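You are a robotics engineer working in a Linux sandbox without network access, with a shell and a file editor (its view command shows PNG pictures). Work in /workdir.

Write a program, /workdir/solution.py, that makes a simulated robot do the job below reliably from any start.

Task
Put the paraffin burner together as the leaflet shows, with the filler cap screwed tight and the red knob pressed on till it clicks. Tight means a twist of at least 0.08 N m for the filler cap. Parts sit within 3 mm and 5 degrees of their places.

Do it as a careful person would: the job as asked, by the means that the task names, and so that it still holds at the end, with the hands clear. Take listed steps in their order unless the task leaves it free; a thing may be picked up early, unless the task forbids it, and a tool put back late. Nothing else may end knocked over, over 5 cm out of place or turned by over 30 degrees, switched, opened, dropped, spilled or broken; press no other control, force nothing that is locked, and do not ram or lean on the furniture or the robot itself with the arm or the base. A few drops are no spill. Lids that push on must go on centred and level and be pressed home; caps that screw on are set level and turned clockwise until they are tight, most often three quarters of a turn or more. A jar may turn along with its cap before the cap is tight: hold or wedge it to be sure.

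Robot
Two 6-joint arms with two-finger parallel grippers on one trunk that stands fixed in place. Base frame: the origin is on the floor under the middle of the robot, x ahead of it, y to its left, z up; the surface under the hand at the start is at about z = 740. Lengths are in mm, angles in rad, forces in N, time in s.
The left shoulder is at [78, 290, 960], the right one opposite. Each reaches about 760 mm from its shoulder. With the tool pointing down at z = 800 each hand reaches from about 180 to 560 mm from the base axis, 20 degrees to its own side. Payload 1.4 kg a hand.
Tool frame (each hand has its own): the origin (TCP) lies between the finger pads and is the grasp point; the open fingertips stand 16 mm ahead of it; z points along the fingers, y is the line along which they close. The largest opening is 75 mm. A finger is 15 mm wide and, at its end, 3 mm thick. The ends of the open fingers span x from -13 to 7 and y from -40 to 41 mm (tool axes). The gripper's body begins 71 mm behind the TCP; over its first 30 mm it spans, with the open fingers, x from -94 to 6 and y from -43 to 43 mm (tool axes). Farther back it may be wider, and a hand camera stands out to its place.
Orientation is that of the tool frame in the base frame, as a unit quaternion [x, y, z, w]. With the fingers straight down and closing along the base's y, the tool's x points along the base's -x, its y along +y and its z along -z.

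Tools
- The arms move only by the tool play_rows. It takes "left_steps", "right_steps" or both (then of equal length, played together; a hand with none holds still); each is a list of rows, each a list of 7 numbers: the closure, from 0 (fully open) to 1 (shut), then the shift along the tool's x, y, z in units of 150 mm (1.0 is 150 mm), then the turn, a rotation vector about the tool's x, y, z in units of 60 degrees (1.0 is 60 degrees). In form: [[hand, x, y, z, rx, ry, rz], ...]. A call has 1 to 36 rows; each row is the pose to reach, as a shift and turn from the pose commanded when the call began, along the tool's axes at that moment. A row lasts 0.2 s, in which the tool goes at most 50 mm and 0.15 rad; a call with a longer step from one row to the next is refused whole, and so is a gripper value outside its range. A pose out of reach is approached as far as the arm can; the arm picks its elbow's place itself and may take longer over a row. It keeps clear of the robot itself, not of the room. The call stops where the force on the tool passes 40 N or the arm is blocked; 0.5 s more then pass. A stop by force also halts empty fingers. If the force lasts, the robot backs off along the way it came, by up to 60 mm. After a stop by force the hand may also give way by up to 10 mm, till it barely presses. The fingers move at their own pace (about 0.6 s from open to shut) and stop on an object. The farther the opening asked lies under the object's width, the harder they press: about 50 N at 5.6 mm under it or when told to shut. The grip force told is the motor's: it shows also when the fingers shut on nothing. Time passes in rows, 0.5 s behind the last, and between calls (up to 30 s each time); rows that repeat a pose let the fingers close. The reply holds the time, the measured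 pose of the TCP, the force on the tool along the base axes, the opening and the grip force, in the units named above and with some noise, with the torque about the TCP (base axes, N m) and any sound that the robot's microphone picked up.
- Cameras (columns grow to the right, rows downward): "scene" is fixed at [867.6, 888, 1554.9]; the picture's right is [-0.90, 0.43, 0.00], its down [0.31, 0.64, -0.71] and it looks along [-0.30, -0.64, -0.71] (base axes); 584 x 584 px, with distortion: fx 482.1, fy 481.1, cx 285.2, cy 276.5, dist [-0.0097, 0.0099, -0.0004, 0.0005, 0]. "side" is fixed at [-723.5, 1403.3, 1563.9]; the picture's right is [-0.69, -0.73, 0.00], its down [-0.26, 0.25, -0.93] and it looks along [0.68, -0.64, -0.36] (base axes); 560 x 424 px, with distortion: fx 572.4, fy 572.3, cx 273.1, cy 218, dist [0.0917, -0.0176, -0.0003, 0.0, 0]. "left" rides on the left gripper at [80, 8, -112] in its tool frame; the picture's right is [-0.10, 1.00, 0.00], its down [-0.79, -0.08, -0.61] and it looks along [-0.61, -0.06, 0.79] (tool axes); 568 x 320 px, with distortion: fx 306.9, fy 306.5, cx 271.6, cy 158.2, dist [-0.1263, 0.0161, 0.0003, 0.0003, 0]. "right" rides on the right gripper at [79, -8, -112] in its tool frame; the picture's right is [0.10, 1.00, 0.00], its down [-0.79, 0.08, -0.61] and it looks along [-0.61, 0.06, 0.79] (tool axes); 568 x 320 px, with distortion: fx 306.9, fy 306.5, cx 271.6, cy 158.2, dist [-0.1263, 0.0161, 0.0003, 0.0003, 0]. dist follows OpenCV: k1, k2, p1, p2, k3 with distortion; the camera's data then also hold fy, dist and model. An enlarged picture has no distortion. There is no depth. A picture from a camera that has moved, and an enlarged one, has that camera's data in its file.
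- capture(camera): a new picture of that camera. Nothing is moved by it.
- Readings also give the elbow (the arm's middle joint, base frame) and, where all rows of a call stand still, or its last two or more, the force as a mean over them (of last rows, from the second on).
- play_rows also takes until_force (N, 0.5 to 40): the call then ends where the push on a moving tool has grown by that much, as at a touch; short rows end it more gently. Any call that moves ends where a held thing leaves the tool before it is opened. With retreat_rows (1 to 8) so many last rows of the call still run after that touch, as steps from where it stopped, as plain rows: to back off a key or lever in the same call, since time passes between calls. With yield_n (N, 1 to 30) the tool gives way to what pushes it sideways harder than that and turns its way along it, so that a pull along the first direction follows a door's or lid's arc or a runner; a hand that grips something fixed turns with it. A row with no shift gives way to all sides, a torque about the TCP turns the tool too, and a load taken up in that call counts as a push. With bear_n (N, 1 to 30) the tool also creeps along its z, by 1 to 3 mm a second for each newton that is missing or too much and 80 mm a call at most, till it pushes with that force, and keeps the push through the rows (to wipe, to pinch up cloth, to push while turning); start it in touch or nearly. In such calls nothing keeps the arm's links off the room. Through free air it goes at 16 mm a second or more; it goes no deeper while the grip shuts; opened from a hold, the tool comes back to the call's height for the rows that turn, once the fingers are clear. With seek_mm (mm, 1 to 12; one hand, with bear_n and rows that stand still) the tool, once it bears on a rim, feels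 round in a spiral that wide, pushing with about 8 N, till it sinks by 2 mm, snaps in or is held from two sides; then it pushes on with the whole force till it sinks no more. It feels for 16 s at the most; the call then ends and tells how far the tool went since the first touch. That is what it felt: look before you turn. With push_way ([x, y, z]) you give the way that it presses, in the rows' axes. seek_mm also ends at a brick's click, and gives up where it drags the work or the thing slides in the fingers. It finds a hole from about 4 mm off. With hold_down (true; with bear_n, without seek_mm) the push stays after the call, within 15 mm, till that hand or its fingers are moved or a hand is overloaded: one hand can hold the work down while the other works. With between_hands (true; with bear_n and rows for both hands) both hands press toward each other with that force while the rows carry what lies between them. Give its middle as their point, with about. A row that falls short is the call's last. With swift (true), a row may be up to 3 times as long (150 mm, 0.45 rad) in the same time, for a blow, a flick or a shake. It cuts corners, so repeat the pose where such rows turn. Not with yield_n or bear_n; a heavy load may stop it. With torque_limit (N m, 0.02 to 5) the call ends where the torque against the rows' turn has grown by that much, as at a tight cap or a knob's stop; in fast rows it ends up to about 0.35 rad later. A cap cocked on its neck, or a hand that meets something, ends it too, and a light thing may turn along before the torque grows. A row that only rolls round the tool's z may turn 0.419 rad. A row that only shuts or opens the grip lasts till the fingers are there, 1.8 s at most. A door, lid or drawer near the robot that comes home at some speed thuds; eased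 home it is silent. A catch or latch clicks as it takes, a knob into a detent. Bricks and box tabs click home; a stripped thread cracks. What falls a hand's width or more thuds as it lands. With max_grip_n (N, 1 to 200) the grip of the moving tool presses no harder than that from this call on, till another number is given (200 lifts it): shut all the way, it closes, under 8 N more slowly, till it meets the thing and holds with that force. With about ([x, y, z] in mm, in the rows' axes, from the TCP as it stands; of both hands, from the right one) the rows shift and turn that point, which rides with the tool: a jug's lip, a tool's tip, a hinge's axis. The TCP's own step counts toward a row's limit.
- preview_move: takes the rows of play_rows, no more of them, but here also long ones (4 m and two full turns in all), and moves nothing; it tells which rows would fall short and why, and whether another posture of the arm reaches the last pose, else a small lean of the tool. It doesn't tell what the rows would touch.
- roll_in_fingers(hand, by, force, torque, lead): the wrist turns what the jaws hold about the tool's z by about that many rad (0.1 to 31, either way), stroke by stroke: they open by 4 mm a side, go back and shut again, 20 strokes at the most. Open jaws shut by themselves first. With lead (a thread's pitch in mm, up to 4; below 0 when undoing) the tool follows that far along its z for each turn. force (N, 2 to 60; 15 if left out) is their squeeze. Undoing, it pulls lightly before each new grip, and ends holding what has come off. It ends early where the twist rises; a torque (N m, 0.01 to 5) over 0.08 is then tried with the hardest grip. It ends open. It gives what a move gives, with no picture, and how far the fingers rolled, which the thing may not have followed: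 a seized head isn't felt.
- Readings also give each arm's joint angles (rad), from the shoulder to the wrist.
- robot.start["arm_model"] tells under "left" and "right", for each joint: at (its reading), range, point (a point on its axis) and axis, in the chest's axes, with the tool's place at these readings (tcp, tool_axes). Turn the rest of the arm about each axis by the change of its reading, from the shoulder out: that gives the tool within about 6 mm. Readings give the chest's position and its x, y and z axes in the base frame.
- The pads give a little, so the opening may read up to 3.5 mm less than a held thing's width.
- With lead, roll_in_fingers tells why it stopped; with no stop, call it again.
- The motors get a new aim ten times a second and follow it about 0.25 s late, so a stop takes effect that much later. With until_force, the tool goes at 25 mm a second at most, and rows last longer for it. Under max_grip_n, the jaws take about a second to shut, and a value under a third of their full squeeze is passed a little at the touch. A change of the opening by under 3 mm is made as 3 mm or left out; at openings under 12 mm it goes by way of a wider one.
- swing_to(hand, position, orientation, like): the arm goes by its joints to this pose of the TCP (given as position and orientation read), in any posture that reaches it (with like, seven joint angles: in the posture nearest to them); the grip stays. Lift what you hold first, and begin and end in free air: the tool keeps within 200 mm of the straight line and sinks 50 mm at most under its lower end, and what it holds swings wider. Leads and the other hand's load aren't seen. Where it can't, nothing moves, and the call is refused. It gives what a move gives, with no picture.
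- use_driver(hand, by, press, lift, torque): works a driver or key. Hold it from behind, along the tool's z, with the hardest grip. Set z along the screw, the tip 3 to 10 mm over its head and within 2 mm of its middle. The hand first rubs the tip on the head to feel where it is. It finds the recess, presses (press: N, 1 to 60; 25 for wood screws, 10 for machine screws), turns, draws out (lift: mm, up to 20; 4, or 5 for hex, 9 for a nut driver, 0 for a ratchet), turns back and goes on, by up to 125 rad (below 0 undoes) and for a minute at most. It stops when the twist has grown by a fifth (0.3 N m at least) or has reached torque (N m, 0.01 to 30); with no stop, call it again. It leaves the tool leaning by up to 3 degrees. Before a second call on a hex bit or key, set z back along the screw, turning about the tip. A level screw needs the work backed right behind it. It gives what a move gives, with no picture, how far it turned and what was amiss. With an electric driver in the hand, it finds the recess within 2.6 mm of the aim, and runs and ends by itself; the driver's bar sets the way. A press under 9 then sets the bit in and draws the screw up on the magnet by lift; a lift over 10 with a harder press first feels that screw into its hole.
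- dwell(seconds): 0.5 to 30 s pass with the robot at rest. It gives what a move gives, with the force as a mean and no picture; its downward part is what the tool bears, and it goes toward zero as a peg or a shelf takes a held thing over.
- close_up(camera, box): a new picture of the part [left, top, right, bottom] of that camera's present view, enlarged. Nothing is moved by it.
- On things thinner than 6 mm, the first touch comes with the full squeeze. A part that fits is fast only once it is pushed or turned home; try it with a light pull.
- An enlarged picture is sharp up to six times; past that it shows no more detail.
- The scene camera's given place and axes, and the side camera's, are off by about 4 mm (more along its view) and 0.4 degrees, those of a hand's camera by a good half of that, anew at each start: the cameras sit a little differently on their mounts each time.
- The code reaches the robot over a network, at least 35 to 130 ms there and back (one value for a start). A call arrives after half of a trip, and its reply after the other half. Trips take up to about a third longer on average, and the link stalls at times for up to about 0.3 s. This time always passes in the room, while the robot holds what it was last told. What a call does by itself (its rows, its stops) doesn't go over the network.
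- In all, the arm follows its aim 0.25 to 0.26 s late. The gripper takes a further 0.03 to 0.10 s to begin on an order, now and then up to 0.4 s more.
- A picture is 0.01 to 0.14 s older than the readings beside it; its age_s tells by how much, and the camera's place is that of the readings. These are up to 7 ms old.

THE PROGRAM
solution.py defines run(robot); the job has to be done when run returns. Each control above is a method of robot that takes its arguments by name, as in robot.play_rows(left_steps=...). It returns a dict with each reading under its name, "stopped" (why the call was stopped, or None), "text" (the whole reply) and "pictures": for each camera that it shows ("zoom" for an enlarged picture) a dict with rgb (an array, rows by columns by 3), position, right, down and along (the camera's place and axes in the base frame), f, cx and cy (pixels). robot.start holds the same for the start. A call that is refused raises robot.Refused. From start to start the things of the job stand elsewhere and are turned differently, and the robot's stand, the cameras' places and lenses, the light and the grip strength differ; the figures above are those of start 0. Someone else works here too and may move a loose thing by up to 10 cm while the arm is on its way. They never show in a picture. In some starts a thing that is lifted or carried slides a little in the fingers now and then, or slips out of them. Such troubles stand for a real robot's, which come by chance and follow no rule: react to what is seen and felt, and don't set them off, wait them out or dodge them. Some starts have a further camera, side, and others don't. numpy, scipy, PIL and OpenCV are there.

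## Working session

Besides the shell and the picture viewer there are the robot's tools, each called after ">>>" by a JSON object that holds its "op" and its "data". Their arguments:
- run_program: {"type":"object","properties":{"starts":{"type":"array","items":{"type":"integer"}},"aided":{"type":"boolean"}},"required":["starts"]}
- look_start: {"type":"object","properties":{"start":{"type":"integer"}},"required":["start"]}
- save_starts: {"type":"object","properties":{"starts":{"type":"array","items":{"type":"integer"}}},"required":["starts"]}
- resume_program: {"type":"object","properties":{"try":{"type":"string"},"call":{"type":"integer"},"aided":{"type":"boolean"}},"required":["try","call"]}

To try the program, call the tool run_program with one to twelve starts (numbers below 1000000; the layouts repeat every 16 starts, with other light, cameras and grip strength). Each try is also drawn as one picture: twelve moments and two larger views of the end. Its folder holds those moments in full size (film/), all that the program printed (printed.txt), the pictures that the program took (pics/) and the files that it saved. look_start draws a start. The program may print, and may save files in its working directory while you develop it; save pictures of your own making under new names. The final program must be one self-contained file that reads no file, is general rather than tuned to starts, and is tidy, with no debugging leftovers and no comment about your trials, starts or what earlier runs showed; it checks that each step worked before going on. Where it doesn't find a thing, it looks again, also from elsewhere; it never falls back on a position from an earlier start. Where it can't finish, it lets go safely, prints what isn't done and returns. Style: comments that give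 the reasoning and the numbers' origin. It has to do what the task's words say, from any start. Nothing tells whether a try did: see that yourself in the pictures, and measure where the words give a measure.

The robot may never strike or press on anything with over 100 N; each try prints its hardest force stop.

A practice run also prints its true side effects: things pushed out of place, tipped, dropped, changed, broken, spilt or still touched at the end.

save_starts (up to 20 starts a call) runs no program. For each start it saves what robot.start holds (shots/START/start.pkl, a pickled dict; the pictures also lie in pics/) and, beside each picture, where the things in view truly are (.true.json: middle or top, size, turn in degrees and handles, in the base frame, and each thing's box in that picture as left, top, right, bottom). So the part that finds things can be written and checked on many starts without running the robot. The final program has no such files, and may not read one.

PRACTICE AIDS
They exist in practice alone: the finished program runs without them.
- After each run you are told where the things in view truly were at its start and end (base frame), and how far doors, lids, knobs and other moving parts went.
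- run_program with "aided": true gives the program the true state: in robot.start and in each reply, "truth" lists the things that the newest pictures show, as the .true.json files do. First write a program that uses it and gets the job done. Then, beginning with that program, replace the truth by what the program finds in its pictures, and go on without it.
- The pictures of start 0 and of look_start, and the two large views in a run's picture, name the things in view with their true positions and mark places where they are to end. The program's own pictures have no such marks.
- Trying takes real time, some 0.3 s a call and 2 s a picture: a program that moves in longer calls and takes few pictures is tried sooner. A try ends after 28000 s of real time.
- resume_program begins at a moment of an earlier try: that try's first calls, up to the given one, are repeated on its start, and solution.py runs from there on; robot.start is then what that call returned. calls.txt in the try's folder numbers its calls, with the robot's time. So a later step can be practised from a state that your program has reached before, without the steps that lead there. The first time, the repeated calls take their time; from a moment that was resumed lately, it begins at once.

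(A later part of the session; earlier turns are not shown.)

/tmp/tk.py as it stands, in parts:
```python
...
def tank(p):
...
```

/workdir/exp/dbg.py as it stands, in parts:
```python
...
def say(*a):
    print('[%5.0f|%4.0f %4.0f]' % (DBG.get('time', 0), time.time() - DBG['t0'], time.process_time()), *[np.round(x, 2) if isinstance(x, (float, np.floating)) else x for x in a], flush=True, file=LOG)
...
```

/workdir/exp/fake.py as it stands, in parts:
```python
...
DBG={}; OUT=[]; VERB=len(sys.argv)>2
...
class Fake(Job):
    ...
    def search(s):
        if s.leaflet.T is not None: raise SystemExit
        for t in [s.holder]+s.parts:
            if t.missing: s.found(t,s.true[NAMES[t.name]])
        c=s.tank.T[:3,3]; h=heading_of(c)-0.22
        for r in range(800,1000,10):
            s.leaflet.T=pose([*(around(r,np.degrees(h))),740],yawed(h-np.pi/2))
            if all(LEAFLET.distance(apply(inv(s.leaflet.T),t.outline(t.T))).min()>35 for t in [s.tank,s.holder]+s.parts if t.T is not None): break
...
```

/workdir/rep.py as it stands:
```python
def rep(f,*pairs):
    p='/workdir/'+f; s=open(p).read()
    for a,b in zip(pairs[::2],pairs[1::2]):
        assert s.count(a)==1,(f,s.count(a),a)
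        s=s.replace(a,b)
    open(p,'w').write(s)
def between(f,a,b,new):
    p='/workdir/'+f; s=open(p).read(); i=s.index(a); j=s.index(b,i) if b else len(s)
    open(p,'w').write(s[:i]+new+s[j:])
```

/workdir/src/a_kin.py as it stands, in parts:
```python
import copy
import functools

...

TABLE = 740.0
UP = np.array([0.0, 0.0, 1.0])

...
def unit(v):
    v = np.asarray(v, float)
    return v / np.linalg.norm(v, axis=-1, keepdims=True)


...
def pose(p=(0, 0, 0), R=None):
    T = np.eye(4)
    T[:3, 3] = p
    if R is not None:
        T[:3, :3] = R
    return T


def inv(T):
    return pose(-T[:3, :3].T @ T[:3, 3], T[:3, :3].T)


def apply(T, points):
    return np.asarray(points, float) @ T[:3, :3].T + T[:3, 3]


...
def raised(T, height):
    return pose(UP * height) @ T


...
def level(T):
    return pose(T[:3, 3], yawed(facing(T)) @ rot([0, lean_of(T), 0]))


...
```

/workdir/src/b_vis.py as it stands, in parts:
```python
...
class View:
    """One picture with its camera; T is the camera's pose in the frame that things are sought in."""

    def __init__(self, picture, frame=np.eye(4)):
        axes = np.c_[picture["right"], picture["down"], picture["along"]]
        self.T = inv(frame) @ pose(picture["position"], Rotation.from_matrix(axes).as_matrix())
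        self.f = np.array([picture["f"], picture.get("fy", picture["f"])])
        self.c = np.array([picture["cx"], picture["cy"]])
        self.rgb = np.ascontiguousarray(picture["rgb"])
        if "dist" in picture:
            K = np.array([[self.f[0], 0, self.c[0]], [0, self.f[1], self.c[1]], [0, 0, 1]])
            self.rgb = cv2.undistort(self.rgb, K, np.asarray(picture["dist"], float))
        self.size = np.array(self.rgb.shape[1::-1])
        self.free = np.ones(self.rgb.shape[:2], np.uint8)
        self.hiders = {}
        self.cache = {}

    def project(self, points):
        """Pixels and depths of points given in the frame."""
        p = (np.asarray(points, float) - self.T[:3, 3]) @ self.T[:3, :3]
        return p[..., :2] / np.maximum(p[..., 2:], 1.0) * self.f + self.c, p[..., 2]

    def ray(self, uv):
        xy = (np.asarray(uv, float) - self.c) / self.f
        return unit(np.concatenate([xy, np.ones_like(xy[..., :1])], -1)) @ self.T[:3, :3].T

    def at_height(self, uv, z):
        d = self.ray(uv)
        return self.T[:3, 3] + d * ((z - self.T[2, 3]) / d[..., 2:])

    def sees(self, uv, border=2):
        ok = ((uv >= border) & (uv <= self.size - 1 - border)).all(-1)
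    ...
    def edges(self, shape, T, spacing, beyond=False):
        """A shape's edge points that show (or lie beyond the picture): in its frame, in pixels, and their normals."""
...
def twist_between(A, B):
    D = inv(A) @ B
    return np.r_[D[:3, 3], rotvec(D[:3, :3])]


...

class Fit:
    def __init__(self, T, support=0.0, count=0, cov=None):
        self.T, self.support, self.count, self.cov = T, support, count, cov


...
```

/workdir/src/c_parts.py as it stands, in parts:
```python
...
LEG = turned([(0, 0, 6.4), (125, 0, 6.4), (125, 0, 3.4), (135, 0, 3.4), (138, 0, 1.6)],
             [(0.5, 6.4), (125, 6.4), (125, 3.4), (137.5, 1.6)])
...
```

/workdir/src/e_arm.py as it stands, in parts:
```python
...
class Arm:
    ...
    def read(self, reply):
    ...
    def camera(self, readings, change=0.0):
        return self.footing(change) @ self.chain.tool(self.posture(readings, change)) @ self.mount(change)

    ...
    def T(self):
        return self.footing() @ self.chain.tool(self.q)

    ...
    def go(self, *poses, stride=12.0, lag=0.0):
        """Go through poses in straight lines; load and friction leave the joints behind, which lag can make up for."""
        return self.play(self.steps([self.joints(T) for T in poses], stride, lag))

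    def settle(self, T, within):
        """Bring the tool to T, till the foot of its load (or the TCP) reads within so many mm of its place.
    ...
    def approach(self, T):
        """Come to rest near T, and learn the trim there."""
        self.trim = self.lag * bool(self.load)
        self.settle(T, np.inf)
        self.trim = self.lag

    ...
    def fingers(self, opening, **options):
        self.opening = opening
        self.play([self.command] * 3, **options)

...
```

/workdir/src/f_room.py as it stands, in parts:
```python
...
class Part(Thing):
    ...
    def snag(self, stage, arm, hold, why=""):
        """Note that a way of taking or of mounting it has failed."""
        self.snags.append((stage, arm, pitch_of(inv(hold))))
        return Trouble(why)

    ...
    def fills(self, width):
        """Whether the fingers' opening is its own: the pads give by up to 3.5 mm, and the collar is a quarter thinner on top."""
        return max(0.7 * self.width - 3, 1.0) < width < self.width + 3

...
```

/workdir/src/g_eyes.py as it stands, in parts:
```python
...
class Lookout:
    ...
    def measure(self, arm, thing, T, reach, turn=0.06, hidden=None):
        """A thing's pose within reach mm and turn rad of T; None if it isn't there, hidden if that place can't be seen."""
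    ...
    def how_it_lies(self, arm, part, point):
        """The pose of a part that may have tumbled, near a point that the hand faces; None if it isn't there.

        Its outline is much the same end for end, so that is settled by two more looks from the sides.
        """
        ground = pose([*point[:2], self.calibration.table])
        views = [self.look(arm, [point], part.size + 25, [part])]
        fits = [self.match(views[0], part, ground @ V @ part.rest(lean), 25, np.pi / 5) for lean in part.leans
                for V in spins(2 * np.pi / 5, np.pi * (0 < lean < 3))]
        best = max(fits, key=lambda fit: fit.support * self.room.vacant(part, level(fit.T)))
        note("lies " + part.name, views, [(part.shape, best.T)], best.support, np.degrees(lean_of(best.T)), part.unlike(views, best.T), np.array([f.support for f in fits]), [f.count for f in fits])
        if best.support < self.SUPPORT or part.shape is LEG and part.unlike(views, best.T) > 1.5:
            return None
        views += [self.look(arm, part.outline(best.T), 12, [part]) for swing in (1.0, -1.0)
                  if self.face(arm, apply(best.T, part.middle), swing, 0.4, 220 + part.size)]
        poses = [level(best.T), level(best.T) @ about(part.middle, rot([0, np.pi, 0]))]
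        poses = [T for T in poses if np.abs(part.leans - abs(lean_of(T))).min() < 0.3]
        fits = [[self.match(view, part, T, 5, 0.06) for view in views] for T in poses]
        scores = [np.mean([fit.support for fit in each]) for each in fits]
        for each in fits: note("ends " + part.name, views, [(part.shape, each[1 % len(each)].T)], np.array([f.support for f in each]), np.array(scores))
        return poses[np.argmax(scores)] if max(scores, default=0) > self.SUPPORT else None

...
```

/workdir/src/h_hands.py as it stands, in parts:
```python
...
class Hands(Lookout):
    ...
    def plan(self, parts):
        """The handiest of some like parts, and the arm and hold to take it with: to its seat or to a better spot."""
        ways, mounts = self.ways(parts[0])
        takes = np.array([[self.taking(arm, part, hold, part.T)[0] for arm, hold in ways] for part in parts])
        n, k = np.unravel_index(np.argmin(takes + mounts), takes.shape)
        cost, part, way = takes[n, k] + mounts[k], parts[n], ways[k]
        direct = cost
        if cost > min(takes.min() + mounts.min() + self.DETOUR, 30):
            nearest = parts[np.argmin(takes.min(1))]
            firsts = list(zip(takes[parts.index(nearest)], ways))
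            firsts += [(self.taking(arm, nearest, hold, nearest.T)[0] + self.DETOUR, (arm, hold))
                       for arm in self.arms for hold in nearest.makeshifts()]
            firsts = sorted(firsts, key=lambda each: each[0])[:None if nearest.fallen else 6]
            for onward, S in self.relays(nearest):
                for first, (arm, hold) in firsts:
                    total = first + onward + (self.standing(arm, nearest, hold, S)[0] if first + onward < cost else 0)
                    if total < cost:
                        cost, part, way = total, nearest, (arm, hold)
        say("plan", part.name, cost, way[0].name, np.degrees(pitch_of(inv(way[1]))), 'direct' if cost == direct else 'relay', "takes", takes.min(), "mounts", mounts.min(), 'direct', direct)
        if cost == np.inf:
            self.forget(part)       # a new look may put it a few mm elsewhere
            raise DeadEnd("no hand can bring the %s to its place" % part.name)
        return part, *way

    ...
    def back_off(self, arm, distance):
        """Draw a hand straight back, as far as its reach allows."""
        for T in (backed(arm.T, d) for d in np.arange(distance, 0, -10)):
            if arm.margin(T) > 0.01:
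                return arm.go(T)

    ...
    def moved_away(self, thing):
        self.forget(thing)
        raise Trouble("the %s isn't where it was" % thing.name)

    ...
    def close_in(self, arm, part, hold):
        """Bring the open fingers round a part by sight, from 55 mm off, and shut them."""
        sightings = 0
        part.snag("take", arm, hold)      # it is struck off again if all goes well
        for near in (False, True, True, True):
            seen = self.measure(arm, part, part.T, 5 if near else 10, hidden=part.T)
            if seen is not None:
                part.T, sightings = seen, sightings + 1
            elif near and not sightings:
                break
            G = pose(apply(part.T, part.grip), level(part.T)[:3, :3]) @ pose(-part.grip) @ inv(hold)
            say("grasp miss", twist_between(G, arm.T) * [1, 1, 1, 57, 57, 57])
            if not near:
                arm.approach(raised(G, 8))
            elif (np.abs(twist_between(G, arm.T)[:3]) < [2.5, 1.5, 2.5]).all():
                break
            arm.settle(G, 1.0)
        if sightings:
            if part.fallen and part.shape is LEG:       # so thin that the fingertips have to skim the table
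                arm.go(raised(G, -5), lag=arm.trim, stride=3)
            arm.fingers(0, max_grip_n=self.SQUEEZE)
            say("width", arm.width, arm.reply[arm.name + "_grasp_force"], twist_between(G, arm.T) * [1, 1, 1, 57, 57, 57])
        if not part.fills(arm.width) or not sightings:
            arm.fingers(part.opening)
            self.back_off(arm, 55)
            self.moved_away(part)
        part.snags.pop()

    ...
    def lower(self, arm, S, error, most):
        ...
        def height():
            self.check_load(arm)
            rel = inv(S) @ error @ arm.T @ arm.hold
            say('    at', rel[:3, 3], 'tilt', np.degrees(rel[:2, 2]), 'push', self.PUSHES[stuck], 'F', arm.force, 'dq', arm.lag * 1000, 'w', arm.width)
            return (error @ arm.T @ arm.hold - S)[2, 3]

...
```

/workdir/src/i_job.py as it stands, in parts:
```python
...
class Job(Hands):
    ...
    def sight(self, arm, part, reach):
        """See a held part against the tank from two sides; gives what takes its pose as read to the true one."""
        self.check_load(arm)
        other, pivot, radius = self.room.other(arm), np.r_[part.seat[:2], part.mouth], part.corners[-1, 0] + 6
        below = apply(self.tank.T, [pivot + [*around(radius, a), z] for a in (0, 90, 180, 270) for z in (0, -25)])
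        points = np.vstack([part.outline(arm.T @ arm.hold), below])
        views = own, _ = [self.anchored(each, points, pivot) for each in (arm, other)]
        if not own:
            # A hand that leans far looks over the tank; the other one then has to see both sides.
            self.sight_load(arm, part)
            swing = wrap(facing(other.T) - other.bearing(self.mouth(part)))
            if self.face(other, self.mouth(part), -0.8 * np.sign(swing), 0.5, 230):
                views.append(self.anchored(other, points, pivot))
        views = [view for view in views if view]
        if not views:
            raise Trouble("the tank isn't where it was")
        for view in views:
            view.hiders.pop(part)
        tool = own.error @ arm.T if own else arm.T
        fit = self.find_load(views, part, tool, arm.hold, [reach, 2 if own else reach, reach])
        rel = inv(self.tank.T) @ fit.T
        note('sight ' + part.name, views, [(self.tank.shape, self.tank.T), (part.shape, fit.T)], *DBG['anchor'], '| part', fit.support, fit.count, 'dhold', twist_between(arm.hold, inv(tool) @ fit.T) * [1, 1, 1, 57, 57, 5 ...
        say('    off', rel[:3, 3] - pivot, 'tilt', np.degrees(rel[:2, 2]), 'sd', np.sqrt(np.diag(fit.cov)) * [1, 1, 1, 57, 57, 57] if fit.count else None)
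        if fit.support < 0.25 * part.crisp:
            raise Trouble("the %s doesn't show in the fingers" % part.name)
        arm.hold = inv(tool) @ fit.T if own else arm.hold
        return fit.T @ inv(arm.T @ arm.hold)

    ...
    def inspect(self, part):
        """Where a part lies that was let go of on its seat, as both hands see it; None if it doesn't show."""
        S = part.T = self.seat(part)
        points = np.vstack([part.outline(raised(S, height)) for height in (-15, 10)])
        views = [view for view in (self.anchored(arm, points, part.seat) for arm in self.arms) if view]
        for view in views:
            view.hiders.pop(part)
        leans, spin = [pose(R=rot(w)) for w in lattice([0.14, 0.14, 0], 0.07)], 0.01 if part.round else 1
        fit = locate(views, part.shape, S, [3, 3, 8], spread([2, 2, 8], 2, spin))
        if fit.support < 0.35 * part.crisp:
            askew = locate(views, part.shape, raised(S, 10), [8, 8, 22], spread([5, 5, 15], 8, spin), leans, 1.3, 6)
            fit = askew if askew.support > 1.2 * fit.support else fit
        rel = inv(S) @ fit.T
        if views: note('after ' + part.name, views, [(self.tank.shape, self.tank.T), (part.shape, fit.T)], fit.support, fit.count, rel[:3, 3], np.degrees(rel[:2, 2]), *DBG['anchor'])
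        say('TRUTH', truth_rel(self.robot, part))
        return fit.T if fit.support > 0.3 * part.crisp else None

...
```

```bash
cd /workdir && cat src/f_room.py; cat exp/mottle.py; cat exp/e13.py
```

```text
# ---------------------------------------------------------------- the room

PITCHES = np.radians([-25, -12, 0, 10, 20, 28, 36, 44, 52, 60, 68])
SWINGS = np.radians([0, 15, -15, 30, -30, 45, -45, 60, -60, 80, -80, 100, -100])


class Thing:
    """Something to keep clear of. colour is its tint against the table's."""

    def __init__(self, name, shape, colour=(0, 0, 0)):
        self.name, self.shape, self.colour = name, shape, np.array(colour)
        self.crisp = 0.7 if shape is STAND else 1.0       # the pot stand's creases are rounded, so fewer of them fit closely
        self.T = None         # its pose; None while it is in a hand, on the burner or missing
        self.missing, self.last = True, None      # last: the place to begin the search at
        self.leans, self.fallen = [0.0], False    # how it may be lying; whether it last was found other than upright

    @property
    def round(self):
        return not len(self.shape.lines)

    def lose(self, place):
        self.T, self.missing, self.last = None, True, np.r_[place[:2], TABLE + 20]
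        self.leans = np.radians([0, *RESTS.get(self.shape, ())])

    def rest(self, lean):
        """Its pose when it touches a floor at z = 0 at this lean, with its middle over the origin."""
        R, rings = rot([0, lean, 0]), self.shape.rings
        return pose([-R[0, 2] * self.height / 2, 0, (rings[:, 3:4] * abs(R[2, 0]) - rings[:, 4:] * R[2, 2]).max()], R)

    def unlike(self, views, T):
        """How far the colour at T is from its own; it seldom passes 1.5 for the thing itself."""
        if self.shape is LEG and lean_of(T):
            return 4 * (0.85 - np.mean(sorted(gleam(view, T) for view in views)[-2:]))
        miss = (tint(views, self.shape, T, TABLE) - self.colour) / ([0.25, 0.06, 0.06] + 0.15 * np.abs(self.colour))
        return float(np.fmin(np.linalg.norm(miss), 5))

    @property
    def corners(self):
        low, high = self.shape.boxes().min((0, 1)), self.shape.boxes().max((0, 1))
        return block(low, high).boxes()[0]

    @property
    def middle(self):
        return self.corners.mean(0)

    @property
    def size(self):
        return np.linalg.norm(np.ptp(self.corners, axis=0)) / 2

    @property
    def height(self):
        return self.corners[-1, 2]

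    def outline(self, T):
        """Points all over its edges."""
        return apply(T, self.shape.samples(np.array([1e3, 0, 1e3]), 15.0)[0])

    def balls(self, T):
        points = self.outline(T)
        return np.c_[points, np.full(len(points), 1.0)]


class Part(Thing):
    """A part of the burner.

    seat: where its foot belongs in the tank's frame; mouth: the height at which it first has to fit closely;
    grips: the point where it is pinched with the width there, and another if it is taken differently when it has fallen.
    """

    def __init__(self, name, shape, colour, seat, mouth, *grips):
        super().__init__(name, shape, colour)
        self.seat, self.mouth, self.grips = np.array(seat, float), mouth, grips
        self.slot = None      # a leg's place in the holder
        self.placed = self.done = False       # let go of on its seat; checked there
        self.snags = []

    @property
    def grip(self):
        return np.array(self.grips[-self.fallen][:3], float)

    @property
    def width(self):
        return self.grips[-self.fallen][3]

    @property
    def opening(self):
        """The fingers' opening to take it."""
        return min(self.width + 22, OPEN)

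    @property
    def ajar(self):
        """The fingers' opening to let it go."""
        return min(self.width + 12, OPEN)

    def snag(self, stage, arm, hold, why=""):
        """Note that a way of taking or of mounting it has failed."""
        self.snags.append((stage, arm, pitch_of(inv(hold))))
        return Trouble(why)

    def wariness(self, stage, arm, hold):
        """A cost that makes other holds, and then the other arm, look better with each failure."""
        return sum(5 if abs(pitch - pitch_of(inv(hold))) < 0.07 else 2 for *way, pitch in self.snags if way == [stage, arm])

    def fills(self, width):
        """Whether the fingers' opening is its own: the pads give by up to 3.5 mm, and the collar is a quarter thinner on top."""
        return max(0.7 * self.width - 3, 1.0) < width < self.width + 3

    def holds(self):
        """The ways to hold it: its poses in the tool's frame. The pot stand is taken by a fin, from either end."""
        return [inv(pinch(self.grip, heading, pitch, self.grip[2] > 25)) for pitch in PITCHES for heading in (0, np.pi)[:2 - self.round]]

    def slanted(self, pitch):
        """A hold for when it has fallen; by the very fingertips if it is thin, so that they clear the table."""
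        return raised(inv(pinch(self.grip, 0, pitch, False)), max(9.5 - self.width / 2, 0))

    def makeshifts(self):
        """Holds that only serve to stand it elsewhere.

        Fallen, it may be taken at any angle to its axis. At the very end of the reach the fingertips go on its top edge,
        so that the camera under the hand clears the table.
        """
        if self.fallen:
            return [self.slanted(pitch) for pitch in np.radians(np.arange(-180, 180, 4))]
        point = self.grip if self.shape in (LEG, STAND) else (self.height - 4) * UP
        return [inv(pinch(point, 0, pitch, False)) for pitch in np.radians(np.arange(46, 80, 2))]


def pinch(point, heading, pitch, deep):
    """The tool's pose with point between the pads: near their tips, or where they are wider if deep."""
    R = tool_axes(heading, pitch)
    return pose(point - R @ ([-2.5, 0, 4.0] if deep else [0, 0, 10.5]), R)


def backed(T, distance):
    """T drawn back, halfway between up and along the fingers: straight up would be out of reach for far things."""
    return pose(distance * unit(UP - T[:3, 2])) @ T


class Room:
    """What stands where, and ways through it."""
    CLEARANCE = 22.0      # on the way: the tool's lag and cut corners take up to half of it
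    FRINGE = 110.0        # how far an arm may stick out of the ground that is known to be free of walls

    def __init__(self, arms, things):
        self.arms, self.things = arms, things
        self.floor = TABLE
        self.random = np.random.default_rng(0)
        self.ground = np.vstack([Thing("trunk", TRUNK).corners] + [arm.T[:3, 3] for arm in arms])[:, :2]
        self.ground = np.vstack([self.ground] + [arm.chain.base[:2] + [250, 0] for arm in arms])
        self.footprints, self.fence = [], ConvexHull(self.ground).equations

    def claim(self, points):
        """Where things stand there is no wall, nor between them and the robot."""
        self.footprints.append(points[:, :2])
        self.fence = ConvexHull(np.vstack([self.ground] + self.footprints)).equations

    @property
    def rim(self):
        """The sides of the ground that is known to be table: all that things have been seen to stand on."""
        return ConvexHull(np.vstack(self.footprints)).equations

    def beyond(self, points):
        return (points[:, :2] @ self.fence[:, :2].T + self.fence[:, 2]).max(1)

    def other(self, arm):
        return self.arms[arm is self.arms[0]]

    def distances(self, points, radii, skip=()):
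        """From balls to the unknown room, the table, the robot's trunk and each thing: one row for each of these."""
        rows = [self.FRINGE - self.beyond(points), points[:, 2] - self.floor, TRUNK.distance(points)]
        for thing in self.things:
            if thing.T is not None and thing not in skip:
                local = apply(inv(thing.T), points)
                rows.append(np.linalg.norm(local - thing.middle, axis=1) - thing.size)
                near = rows[-1] - radii < 40
                rows[-1][near] = thing.shape.distance(local[near])
        return np.array(rows) - radii

    def vacant(self, thing, T):
        """Whether a thing could be at T without standing on another's ground."""
        foot = thing.outline(T)[:, :2]
        # What has fallen may have come to rest against something.
        foot = np.vstack([foot + shrink * (foot.mean(0) - foot) for shrink in (0.15 * bool(lean_of(T)), 0.5)])
        points = np.vstack([np.c_[foot, np.full(len(foot), TABLE + z)] for z in (2.5, 20, 90)])
        return self.distances(points, 0, [thing])[3:].min() > 1.5

    def gaps(self, arm, qs, body, skip=(), alone=False, other_q=None):
        """Clearance of an arm from each obstacle (rows; the other arm's is the last) in each posture (columns)."""
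        balls = arm.balls(qs, body)
        points, radii = balls[..., :3].reshape(-1, 3), balls[..., 3].ravel()
        # The robot refuses to bring a hand within 45 mm of the line from its own shoulder to its elbow.
        hand, upper = balls[..., :3] - arm.chain.base, balls[:, -5:-4, :3] - arm.chain.base
        own = np.linalg.norm(hand - upper * np.clip((hand * upper).sum(2, keepdims=True) / UPPER_ARM ** 2, 0, 1), axis=2) - 45
        own[:, -5:] = np.inf
        rows = np.vstack([self.distances(points, radii, skip), own.ravel() - radii])
        if not alone:
            bulk = self.other(arm).bulk(self.other(arm).q if other_q is None else other_q)
            rows = np.vstack([rows, (cdist(points, bulk[:, :3]) - bulk[:, 3]).min(1) - radii - 20])
        return rows.reshape(len(rows), len(qs), -1).min(2)

    def risk(self, arm, poses, body, skip=()):
        """A cost for poses that come near obstacles or the ends of the reach; infinite if they won't do."""
        margin = min(map(arm.margin, poses))
        if margin < 0.015:
            return np.inf
        qs = [arm.joints(T) for T in poses]
        gaps = self.gaps(arm, qs, body, skip, alone=True).min(1)
        if gaps.min() < 0.5:
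            return np.inf
        # The steep terms keep plans so far from these bounds that they still work with the hold as it turns out.
        return ((6 * np.exp(-gaps / 5) + 15 * np.exp(-gaps / 1.5)).sum() + 4 * np.exp(-gaps[0] / 30)
                + 4 * np.exp(-margin / 0.07) + 20 * np.exp(-margin / 0.025) + 8 * max(BENT - qs[0][2], 0))

    def in_sight(self, arm, eye, point, skip=()):
        """Whether nothing, the other arm included, stands between a camera and what is within 35 mm of a point."""
        line = point + unit(eye - point) * np.arange(min(35 / np.hypot(*unit(eye - point)[:2]), 70), np.linalg.norm(eye - point), 5)[:, None]
        other = self.other(arm)
        balls = other.balls([other.q], hand_balls(other.width))[0]
        return (self.distances(line, np.zeros(len(line)), skip)[2:].min() > 2
                and (cdist(line, balls[:, :3]) - balls[:, 3]).min() > 8)

    @staticmethod
    def between(a, b):
        """Postures from a to b, about 20 mm apart: no joint is more than 700 mm from the hand."""
        n = int(np.linalg.norm((b - a) * [600, 600, 500, 300, 220, 180]) / 20) + 1
        return a + (b - a) * np.linspace(0, 1, n + 1)[:, None]

    def route(self, arm, goal, body, clearance):
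        """Postures along a short free way to the goal, through random ones where needed; None if there is none."""
        ends = [arm.T, goal]
        poses = ends + [raised(T, up) for T in ends for up in (30, 60, 110)] + [backed(T, d) for T in ends for d in (40, 90)]
        leans = [(wrap(facing(T) - arm.bearing(T[:3, 3])), pitch_of(T)) for T in ends]
        for u in self.random.uniform(-0.1, 1.1, 250):
            p = (1 - u) * ends[0][:3, 3] + u * goal[:3, 3] + self.random.normal([0, 0, 70], [70, 70, 60])
            swing, pitch = (1 - u) * np.array(leans[0]) + u * np.array(leans[1]) + self.random.normal(0, 0.2, 2)
            poses.append(pose(p, tool_axes(arm.bearing(p) + swing, pitch)))
        qs = np.array([arm.q, arm.joints(goal)] + [arm.joints(T) for T in poses[2:] if arm.margin(T) > 0.06])
        gaps = self.gaps(arm, qs, body).T[:, :, None]
        keep = (gaps.min((1, 2)) > clearance) | (np.arange(len(qs)) < 2)
        qs, gaps = qs[keep], gaps[keep]
        weighted = qs * [450, 450, 400, 250, 180, 120]
        cost, checked = cdist(weighted, weighted) + 25, set()
        for _ in range(300):
            before = dijkstra(cost, indices=0, return_predecessors=True)[1]
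            if before[1] < 0:
                break
            path = [1]
            while path[0]:
                path.insert(0, before[path[0]])
            for i, j in zip(path, path[1:]):
                if (i, j) not in checked:
                    leg = self.between(qs[i], qs[j])
                    # Next to an end that is closer than the clearance, it is enough to be drawing away.
                    ramp = clearance / 7 * np.arange(len(leg)) - 1
                    need = np.minimum(np.minimum(gaps[i] + ramp, gaps[j] + ramp[::-1]), clearance)
                    if (self.gaps(arm, leg, body) < need).any():
                        cost[i, j] = cost[j, i] = np.inf
                        break
                    checked.add((i, j))
            else:
                return [q for i, j in zip(path, path[1:]) for q in [*self.between(qs[i], qs[j])[1:], qs[j]]]
        return None
from ends import *
def mottle(view, T):
    eye = apply(inv(T), view.T[:3, 3])
    grid = [[(*around(19, np.degrees(heading_of(eye)) + a), z) for a in range(-50, 51, 4)] for z in np.r_[3:20:2, 25:42:2]]
    uv, depth = view.project(apply(T, grid))
    image = cv2.GaussianBlur(np.log(view.rgb.mean(2, dtype=np.float32) + 10), (0, 0), SIG * view.f[0] / depth.mean())
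    metal, cloth = np.median(np.abs(np.diff(cv2.remap(image, uv.astype(np.float32), None, cv2.INTER_LINEAR).reshape(2, 9, -1), ORD, 1)), (1, 2))
    return (cloth - metal) / (cloth + metal + 1e-6)
N=[(r,n) for r,n in notes('(see|lies) wick','02[1356]_*') if n['rest'][0]>.4 and (n['tag'][0]=='l' or n['rest'][4]>=20)]
V=[(r,n,unpack(n['views'][0])) for r,n in N]
for SIG in (.4,.7,1.0):
  for ORD in (1,2):
    m=np.array([mottle(v,n['items'][0][1]) for r,n,v in V if n['tag'][0]=='s'])
    print(SIG,ORD,len(m),np.percentile(m,[0,5,25,50,100]).round(2),[(r[-3:],round(float(mottle(v,n['items'][0][1])),2)) for r,n,v in V if n['tag'][0]=='l' and n['rest'][2]<4])

# practice only: let parts fall on purpose, then run the recovery till they stand again
def run(robot):
    job = Job(robot); seed = int(robot.start['left_position'][0] * 10 + robot.start['left_position'][1] * 100); rng = np.random.default_rng(abs(seed))
    job.calibrate()
    job.search()
    def tr(part): return [(t['centre'], t['tilt']) for arm in ('scene',) for t in robot.capture(camera=arm).get('truth', []) if t['name'] == NAMES[part.name] and t['centre'][2] != 819][:3]
    parts = [p for p in job.parts if p.name in WHICH] if WHICH else job.parts[:10]
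    for part in parts:
        say('=====', part.name)
        try:
            if part.T is None: continue
            p, arm, hold = job.plan([part]); job.take(arm, part, hold)
            lean = rng.choice(np.radians(RESTS[part.shape])) if part.round else 0
            part.fallen = True; spots = job.spots(part)[:6]; part.fallen = False
            for k in rng.permutation(len(spots)):
                S = spots[k]; tip = (rng.uniform(.9, 1.5) if lean < 1.6 else rng.uniform(1.5, 2.0)) * (1 if pitch_of(inv(arm.hold)) < .1 else -1) * part.round
                pitch = np.clip(pitch_of(inv(arm.hold)) + tip, -1.35, 1.35)
                G = pinch(S[:3, 3] + UP * (110 if abs(pitch) > 1 else 75), arm.bearing(S[:3, 3]) + rng.choice([-1, 1]) * (1.6 if pitch < 0 else .5), pitch, False)
                if arm.margin(G) > .03 and job.room.gaps(arm, [arm.joints(G)], arm.body(), alone=True).min() > 15 and job.travel(arm, G): break
            arm.fingers(part.opening); arm.load = None; part.lose(arm.T[:3, 3]); robot.dwell(seconds=3)
            say('DROPPED', part.name, tr(part))
        except Trouble as e:
            say('SETUP FAILED', e)
        troubles = 0
        while troubles < 3 and (part.T is None or part.fallen):
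            try:
                if part.T is None and not any(a.load for a in job.arms):
                    for arm in job.arms: job.back_off(arm, job.calibration.table + 200 - arm.T[2, 3])
                    job.search()
                    say('FOUND', None if part.T is None else (apply(part.T, part.middle), np.degrees(lean_of(part.T))), tr(part))
                    if part.T is None: troubles = 9
                else:
                    job.step(part)
                    if not any(a.load for a in job.arms): say('LEFT', tr(part))
            except Trouble as e:
                say('TROUBLE', part.name, e, tr(part)); troubles += 1 + 2 * ('no hand' in str(e))
        say('RESULT', part.name, 'ok' if troubles < 3 else 'FAILED', tr(part))
        part.missing = False
        for arm in job.arms:
            if arm.load: arm.fingers(OPEN); arm.load = None
WHICH = ['leg']
```

```bash
cd /workdir && cat rep.py && cat exp/fake.py | head -80 && python3 - <<'E'
import re,ast
src=''.join(open('src/'+f).read() for f in sorted(__import__('os').listdir('src')) if f.endswith('.py'))
lines=[l for l in src.split('\n') if not re.search(r'\bsay\(|\bnote\(|DBG',l)]
s='\n'.join(lines)
t=ast.parse(s)
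names=set()
for n in ast.walk(t):
    if isinstance(n,(ast.FunctionDef,ast.ClassDef)): names.add(n.name)
    if isinstance(n,ast.Attribute) and isinstance(n.ctx,ast.Store): names.add(n.attr)
    if isinstance(n,ast.Name) and isinstance(n.ctx,ast.Store) and n.id.isupper(): names.add(n.id)
used=set()
for n in ast.walk(t):
    if isinstance(n,ast.Attribute) and isinstance(n.ctx,ast.Load): used.add(n.attr)
    if isinstance(n,ast.Name) and isinstance(n.ctx,ast.Load): used.add(n.id)
print('unused',sorted(names-used))
for f in ast.walk(t):
    if isinstance(f,ast.FunctionDef):
        st={n.id for n in ast.walk(f) if isinstance(n,ast.Name) and isinstance(n.ctx,ast.Store)}|{a.arg for a in f.args.args}
        ld={n.id for n in ast.walk(f) if isinstance(n,ast.Name) and isinstance(n.ctx,ast.Load)}
        if st-ld-{'_','self'}: print(f.name,st-ld-{'_','self'})
print(sorted([len(l) for l in lines])[-30:])
E
```

```text
def rep(f,*pairs):
    p='/workdir/'+f; s=open(p).read()
    for a,b in zip(pairs[::2],pairs[1::2]):
        assert s.count(a)==1,(f,s.count(a),a)
        s=s.replace(a,b)
    open(p,'w').write(s)
def between(f,a,b,new):
    p='/workdir/'+f; s=open(p).read(); i=s.index(a); j=s.index(b,i) if b else len(s)
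    open(p,'w').write(s[:i]+new+s[j:])
# kinematic dry run on the saved layouts: no vision, no contact
import sys, pickle, time, glob
src=''.join(open(f).read() for f in sorted(glob.glob('/workdir/src/*.py')))
exec(compile(src,'lib','exec'),globals())
np.set_printoptions(precision=1,suppress=True,linewidth=200)
DBG={}; OUT=[]; VERB=len(sys.argv)>2
def say(*a):
    if VERB and not a[0].startswith((' ','grasp','width')): print(*[round(float(x),1) if isinstance(x,float) else x for x in a],flush=True)
    if a[0]=='TROUBLE' and sum('!' in o for o in OUT[-6:])>2 and 'no hand' in str(a[2]): raise SystemExit
    if a[0]=='plan': OUT.append('\n  %-11s %4.1f %s%3.0f %s'%(a[1],a[2],a[3][0],a[4],'' if a[5]=='direct' else '(direct %.0f)'%a[-1]))
    if a[0]=='set down at': OUT.append(' ->%s%s'%(a[1].round().astype(int),a[4].astype(int)))
    if a[0]=='screw': OUT.append(' screw %s%.0f/%d'%(a[1][0],a[2],a[3]))
    if a[0]=='TROUBLE': OUT.append(' !%s'%a[2])
def note(*a): pass
NAMES = {'knob': 'wick knob', 'filler cap': 'filler cap', 'wick': 'burner wick', 'collar': 'burner collar', 'narrow tube': 'narrow flame tube', 'wide tube': 'wide flame tube', 'jacket': 'burner jacket', 'spreader': 'flame spreader', 'leg': 'burner leg', 'pot stand': 'pot stand', 'tank': 'paraffin burner tank', 'leg holder': 'leg holder'}
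def tpose(t): return pose([t["centre"][0], t["centre"][1], t["foot_top_z"][0]], yawed(np.radians(t["yaw"] + (30 if "tank" in t["name"] or "stand" in t["name"] else 0))))
class Robot:
    Refused=type('R',(Exception,),{})
    def __init__(s,n):
        s.start=pickle.load(open(f'/workdir/shots/{n}/start.pkl','rb')); s.r=dict(s.start); s.ch={'left':Chain(1),'right':Chain(-1)}; s.t=0
        s.q={k:np.delete(s.start[k+'_joint angles'],2) for k in s.ch}; s.grab={'left':0,'right':0}
    def out(s,k):
        s.r[k+'_joint angles']=np.insert(s.q[k],2,0); s.r[k+'_position']=s.ch[k].tool(s.q[k])[:3,3]; s.r['text']='snap'; s.r[k+'_moment']=[0,0,0.3 if s.t>1e9 else 0]; return dict(s.r)
    def play_rows(s,**kw):
        k='left' if 'left_steps' in kw else 'right'; row=np.array(kw[k+'_steps'][-1]); s.t+=.2*len(kw[k+'_steps'])+.6
        s.q[k]=s.ch[k].joints(moved(s.ch[k].tool(s.q[k]),row[1:]*np.repeat([150,np.pi/3],3)))
        s.r[k+'_width']=max(75*(1-row[0]),s.grab[k] if row[0]==1 else 0); return s.out(k)
    def swing_to(s,hand,**kw): return s.out(hand)
rng=np.random.default_rng(1)
class Fake(Job):
    def look(s,*a,**k): return None
    def calibrate(s): s.tank.T=s.true['paraffin burner tank']; s.tank.missing=False; s.room.claim(s.tank.outline(s.tank.T)); [s.park(a) for a in s.arms]
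    def sight_tank(s,arm): return True
    def search(s):
        if s.leaflet.T is not None: raise SystemExit
        for t in [s.holder]+s.parts:
            if t.missing: s.found(t,s.true[NAMES[t.name]])
        c=s.tank.T[:3,3]; h=heading_of(c)-0.22
        for r in range(800,1000,10):
            s.leaflet.T=pose([*(around(r,np.degrees(h))),740],yawed(h-np.pi/2))
            if all(LEAFLET.distance(apply(inv(s.leaflet.T),t.outline(t.T))).min()>35 for t in [s.tank,s.holder]+s.parts if t.T is not None): break
    def measure(s,arm,thing,T,reach,turn=0,hidden=None): s.robot.grab[arm.name]=thing.width; return pose(np.r_[rng.normal(0,.7,2),0])@T
    def review(s,*a): pass
    def travel(s,arm,goal,opening=None,polite=True):
        ok=Job.travel(s,arm,goal,opening,polite)
        if not ok and VERB:
            names=['fence','floor','trunk']+[t.name for t in s.room.things if t.T is not None]+['own','other']
            body=arm.body() if opening is None else np.vstack([arm.body(),arm.body(opening)])
            print('NOWAY',arm.name,'margin %.2f'%arm.margin(goal),goal[:3,3],'other at',s.room.other(arm).T[:3,3])
            for tag,q in (('from',arm.q),('to',arm.joints(goal))):
                g=s.room.gaps(arm,[q],body)[:,0]; print('   ',tag,[(n,round(x)) for n,x in zip(names,g) if x<45])
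        return ok
    def face(s,arm,point,*a):
        ok=Job.face(s,arm,point,*a)
        if not ok: OUT.append(' NOFACE'); VERB and print('NOFACE',arm.name,point,a[:3])
        elif VERB and a[2] in (230,400): print('   face',arm.name,'swing %.1f pitch %.1f d %.0f'%(wrap(facing(arm.T)-arm.bearing(point)),pitch_of(arm.T),np.linalg.norm(arm.camera(arm.readings)[:3,3]-point)),'wanted %.1f'%a[0],'angle to other %.0f'%np.degrees(wrap(facing(arm.T)-facing(s.room.other(arm).T))))
        return ok
    def sight_load(s,*a): pass
    def sight(s,*a): return np.eye(4)
    def anchored(s,*a,**k): return None
    def inspect(s,part): return s.seat(part)
    def take(s,arm,part,hold):
        Job.take(s,arm,part,hold); g=apply(arm.hold,part.grip); arm.hold=pose(g+rng.normal(0,1.5,3)*[1,0,1])@pose(R=rot([0,rng.normal(0,.02),0]))@pose(-g)@arm.hold
L=pickle.load(open('/workdir/layouts.pkl','rb'))
for n in map(int,sys.argv[1].split(',')):
    t0=time.time(); job=Fake(Robot(n)); job.true={t['name']:tpose(t) for t in L[n]}; OUT.clear()
    lg=[np.array(t['centre']) for t in L[n] if 'leg' in t['name'] and 'hold' not in t['name']]
    if 'leg holder' not in job.true and lg: job.true['leg holder']=pose([*np.mean(lg,0)[:2],740],yawed(heading_of(lg[-1]-lg[0])))
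    _p=print
    if not VERB: print=lambda *a:None
    try: job.assemble(); job.withdraw()
    except SystemExit: pass
    print=_p
    print('== layout',n,'done' if job.parts[-1].done else 'FAILED','cpu %.0f s, robot %.0f s'%(time.time()-t0,job.robot.t),' |'.join(' '.join(l.split()) for l in ''.join(OUT).split('\n')),flush=True)
unused ['__add__', 'at_height']
plan {'direct'}
lower {'rel'}
sight {'rel'}
inspect {'rel'}
height {'rel'}
[127, 127, 127, 128, 128, 128, 128, 129, 129, 129, 129, 129, 129, 129, 130, 130, 130, 130, 130, 131, 132, 133, 135, 135, 137, 137, 137, 138, 141, 142]
```

```bash
cd /workdir && python3 - <<'E'
from rep import *
rep('src/a_kin.py', 'import copy\n', '''"""Puts the paraffin burner together in the leaflet's order.

Everything is measured with the two hand cameras, by fitting edge models of the things to enlarged pictures:
1. Each hand sees the tank from several sides, which calibrates its joints and its camera.
2. The table is searched for the parts; each find is confirmed from close by.
3. One hand takes a part and brings it over its seat while the other watches from the side. Both see the part against the
   tank, so the errors of the readings drop out. The part is lowered by feel and pressed or screwed home.
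4. Each part is measured on its seat before the next is begun. What is moved or lost is sought again, and stood up if need be.
Lengths are in mm and angles in rad, unless told otherwise; poses are 4 x 4 matrices in the base frame.
"""
import copy
''',
'TABLE = 740.0\n', 'TABLE = 740.0         # as the task gives it; the calibration refines it\n')
rep('src/b_vis.py',
'''    def ray(self, uv):
        xy = (np.asarray(uv, float) - self.c) / self.f
        return unit(np.concatenate([xy, np.ones_like(xy[..., :1])], -1)) @ self.T[:3, :3].T

    def at_height(self, uv, z):
        d = self.ray(uv)
        return self.T[:3, 3] + d * ((z - self.T[2, 3]) / d[..., 2:])

''', '',
'''    """One picture with its camera; T is the camera's pose in the frame that things are sought in."""

    def __init__(self, picture, frame=np.eye(4)):''',
'''    """One picture with its camera, whose pose is T. free marks the pixels to use; hiders holds what may stand in the way."""

    def __init__(self, picture):''',
'self.T = inv(frame) @ pose(', 'self.T = pose(',
'"""Pixels and depths of points given in the frame."""', '"""Pixels and depths of points."""',
'class Fit:\n', '''class Fit:
    """A fitted pose and its covariance; support tells, from 0 to 1, how well the count edge points in view lie on edges."""

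''')
between('src/h_hands.py', '        sightings = 0\n', '        part.snags.pop()', '''        part.snag("take", arm, hold)      # it is struck off again if all goes well
        for near in (False, True, True, True):
            seen = self.measure(arm, part, part.T, 5 if near else 10, hidden=part.T)
            if seen is not None:
                part.T = seen
            elif not near:
                self.moved_away(part)
            G = pose(apply(part.T, part.grip), level(part.T)[:3, :3]) @ pose(-part.grip) @ inv(hold)
            say("grasp miss", twist_between(G, arm.T) * [1, 1, 1, 57, 57, 57])
            if not near:
                arm.approach(raised(G, 8))
            elif (np.abs(twist_between(G, arm.T)[:3]) < [2.5, 1.5, 2.5]).all():
                break
            arm.settle(G, 1.0)
        if part.fallen and part.shape is LEG:       # so thin that the fingertips have to skim the table
            arm.go(raised(G, -5), lag=arm.trim, stride=3)
        arm.fingers(0, max_grip_n=self.SQUEEZE)
        say("width", arm.width, arm.reply[arm.name + "_grasp_force"], twist_between(G, arm.T) * [1, 1, 1, 57, 57, 57])
        if not part.fills(arm.width):
            arm.fingers(part.opening)
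            self.back_off(arm, 55)
            self.moved_away(part)
''')
rep('src/h_hands.py', '        direct = cost\n', '        direct = cost # DBG\n',
 '            rel = inv(S) @ error @ arm.T @ arm.hold\n', '            rel = inv(S) @ error @ arm.T @ arm.hold # DBG\n')
rep('src/i_job.py', '        rel = inv(self.tank.T) @ fit.T\n', '        rel = inv(self.tank.T) @ fit.T # DBG\n',
 '        rel = inv(S) @ fit.T\n', '        rel = inv(S) @ fit.T # DBG\n')
rep('src/g_eyes.py',
'''        scores = [np.mean([fit.support for fit in each]) for each in fits]
''', '''        supports = np.reshape([fit.support for each in fits for fit in each], (len(poses), len(views)))
        scores = supports.mean(1) * (np.median(supports, 1) > self.SUPPORT)      # other edges may fit well in one view
''',
'if max(scores, default=0) > self.SUPPORT else None', 'if scores.any() else None')
E
grep -n "moved_away\|forget" src/*.py; grep -h "ends " runs/02[3-6]*/log.txt 2>/dev/null | head -60; ls runs | tail -5; ls runs/026_start144 | head
```

```text
src/h_hands.py:109:            self.forget(part)       # a new look may put it a few mm elsewhere
src/h_hands.py:122:    def forget(self, thing):
src/h_hands.py:130:    def moved_away(self, thing):
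src/h_hands.py:131:        self.forget(thing)
src/h_hands.py:145:                    self.moved_away(thing) if T is None else self.found(thing, T)
src/h_hands.py:155:                self.moved_away(part)
src/h_hands.py:170:            self.moved_away(part)
src/h_hands.py:181:            self.moved_away(part)
[  408| 442  148] #29 ends knob [0.52 0.63 0.72] [0.62 0.49]
[  408| 442  148] #30 ends knob [0.38 0.51 0.58] [0.62 0.49]
[  649| 650  200] #42 ends filler cap [0.5  0.6  0.68] [0.59 0.47]
[  649| 650  200] #43 ends filler cap [0.4  0.48 0.53] [0.59 0.47]
[  794| 772  237] #50 ends wick [0.57 0.06 0.04] [0.28 0.17]
[  794| 773  237] #51 ends wick [0.56 0.07 0.04] [0.28 0.17]
[  815| 789  242] #53 ends wick [0.64 0.63 0.56] [0.52 0.72]
[  815| 789  242] #54 ends wick [0.63 0.64 0.56] [0.52 0.72]
[  965| 966  328] #61 ends collar [0.6  0.65 0.64] [0.63 0.27]
[  965| 966  328] #62 ends collar [0.22 0.3  0.3 ] [0.63 0.27]
[ 1093|1081  365] #67 ends narrow tube [0.69 0.69 0.6 ] [0.66]
[ 1210|1193  394] #74 ends wide tube [0.57 0.57 0.59] [0.57]
[ 1346|1324  445] #81 ends jacket [0.66 0.65 0.67] [0.66]
[ 1499|1461  491] #88 ends spreader [0.62 0.68 0.77] [0.69 0.38]
[ 1499|1461  491] #89 ends spreader [0.43 0.24 0.46] [0.69 0.38]
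[ 1650|1629  557] #98 ends leg [0.48 0.11 0.24] [0.28]
[ 1654|1641  566] #100 ends leg [0.35] [0.35 0.16]
[ 1654|1641  566] #101 ends leg [0.16] [0.35 0.16]
[ 1669|1658  575] #103 ends leg [0.84] [0.84 0.84]
[ 1669|1658  575] #104 ends leg [0.84] [0.84 0.84]
[  396| 435  149] #28 ends knob [0.65 0.78 0.7 ] [0.71 0.5 ]
[  396| 435  149] #29 ends knob [0.47 0.59 0.43] [0.71 0.5 ]
[  638| 638  203] #40 ends filler cap [0.58 0.7  0.67] [0.65 0.53]
[  638| 638  203] #41 ends filler cap [0.46 0.55 0.59] [0.65 0.53]
[  845| 834  264] #52 ends filler cap [0.67 0.72 0.69] [0.69 0.45]
[  845| 834  264] #53 ends filler cap [0.35 0.48 0.5 ] [0.69 0.45]
[ 1070|1034  319] #65 ends wick [0.63 0.58 0.53] [0.7  0.44]
[ 1070|1034  319] #66 ends wick [0.61 0.56 0.51] [0.7  0.44]
[ 1225|1226  404] #73 ends collar [0.59 0.67 0.62] [0.63 0.29]
[ 1225|1226  404] #74 ends collar [0.27 0.3  0.3 ] [0.63 0.29]
[ 1380|1373  446] #80 ends narrow tube [0.74 0.69 0.72] [0.72 0.72]
[ 1380|1373  446] #81 ends narrow tube [0.73 0.79 0.65] [0.72 0.72]
[ 1618|1595  501] #93 ends wide tube [0.63 0.63 0.63] [0.63]
[ 1768|1749  557] #98 ends jacket [0.6  0.81 0.61] [0.68]
[ 1945|1901  606] #104 ends spreader [0.71 0.86 0.77] [0.78 0.66]
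[ 1945|1902  606] #105 ends spreader [0.52 0.76 0.68] [0.78 0.66]
[ 2174|2471  995] #115 ends leg [0.32 0.06 0.07] [0.15 0.15]
[ 2174|2472  995] #116 ends leg [0.32 0.05 0.07] [0.15 0.15]
[ 2213|2505 1008] #120 ends leg [0.43 0.3  0.38] [0.37 0.39]
[ 2213|2505 1008] #121 ends leg [0.45 0.32 0.4 ] [0.37 0.39]
[ 2355|2637 1061] #128 ends leg [0.45 0.12 0.45] [0.34 0.31]
[ 2355|2637 1061] #129 ends leg [0.41 0.13 0.39] [0.34 0.31]
[  416| 446  149] #29 ends knob [0.56 0.74 0.64] [0.65 0.56]
[  416| 446  149] #30 ends knob [0.46 0.68 0.55] [0.65 0.56]
[  550| 546  172] #35 ends filler cap [0.61 0.68 0.68] [0.66 0.55]
[  550| 546  173] #36 ends filler cap [0.5  0.55 0.59] [0.66 0.55]
[  698| 663  211] #42 ends filler cap [0.6  0.72 0.65] [0.66 0.55]
[  698| 663  211] #43 ends filler cap [0.49 0.56 0.6 ] [0.66 0.55]
[ 1041| 981  297] #60 ends wick [0.64 0.59 0.47] [0.47 0.66]
[ 1041| 981  297] #61 ends wick [0.63 0.58 0.46] [0.47 0.66]
[ 1186|1167  386] #66 ends collar [0.57 0.58 0.71] [0.62 0.32]
[ 1186|1167  386] #67 ends collar [0.32 0.21 0.42] [0.62 0.32]
[ 1332|1283  416] #74 ends narrow tube [0.84 0.74 0.59] [0.72 0.7 ]
[ 1332|1283  416] #75 ends narrow tube [0.83 0.7  0.55] [0.72 0.7 ]
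[ 1641|1583  494] #89 ends wide tube [0.68 0.67 0.65] [0.67]
[ 1774|1738  559] #94 ends jacket [0.59 0.61 0.6 ] [0.6]
[ 1914|1865  606] #99 ends spreader [0.78 0.78 0.53] [0.7  0.37]
[ 1914|1865  606] #100 ends spreader [0.5  0.19 0.43] [0.7  0.37]
[ 2191|2143  698] #111 ends leg [0.64 0.11 0.11] [0.29]
[ 2219|2178  711] #114 ends leg [0.38 0.28 0.33] [0.33 0.3 ]
026_start149
026_start150
026_start151
026_start152
026_start153
calls.txt
film
film.png
log.txt
n001.jpg
n001.pkl
n002.jpg
n002.pkl
n003.jpg
n003.pkl
```

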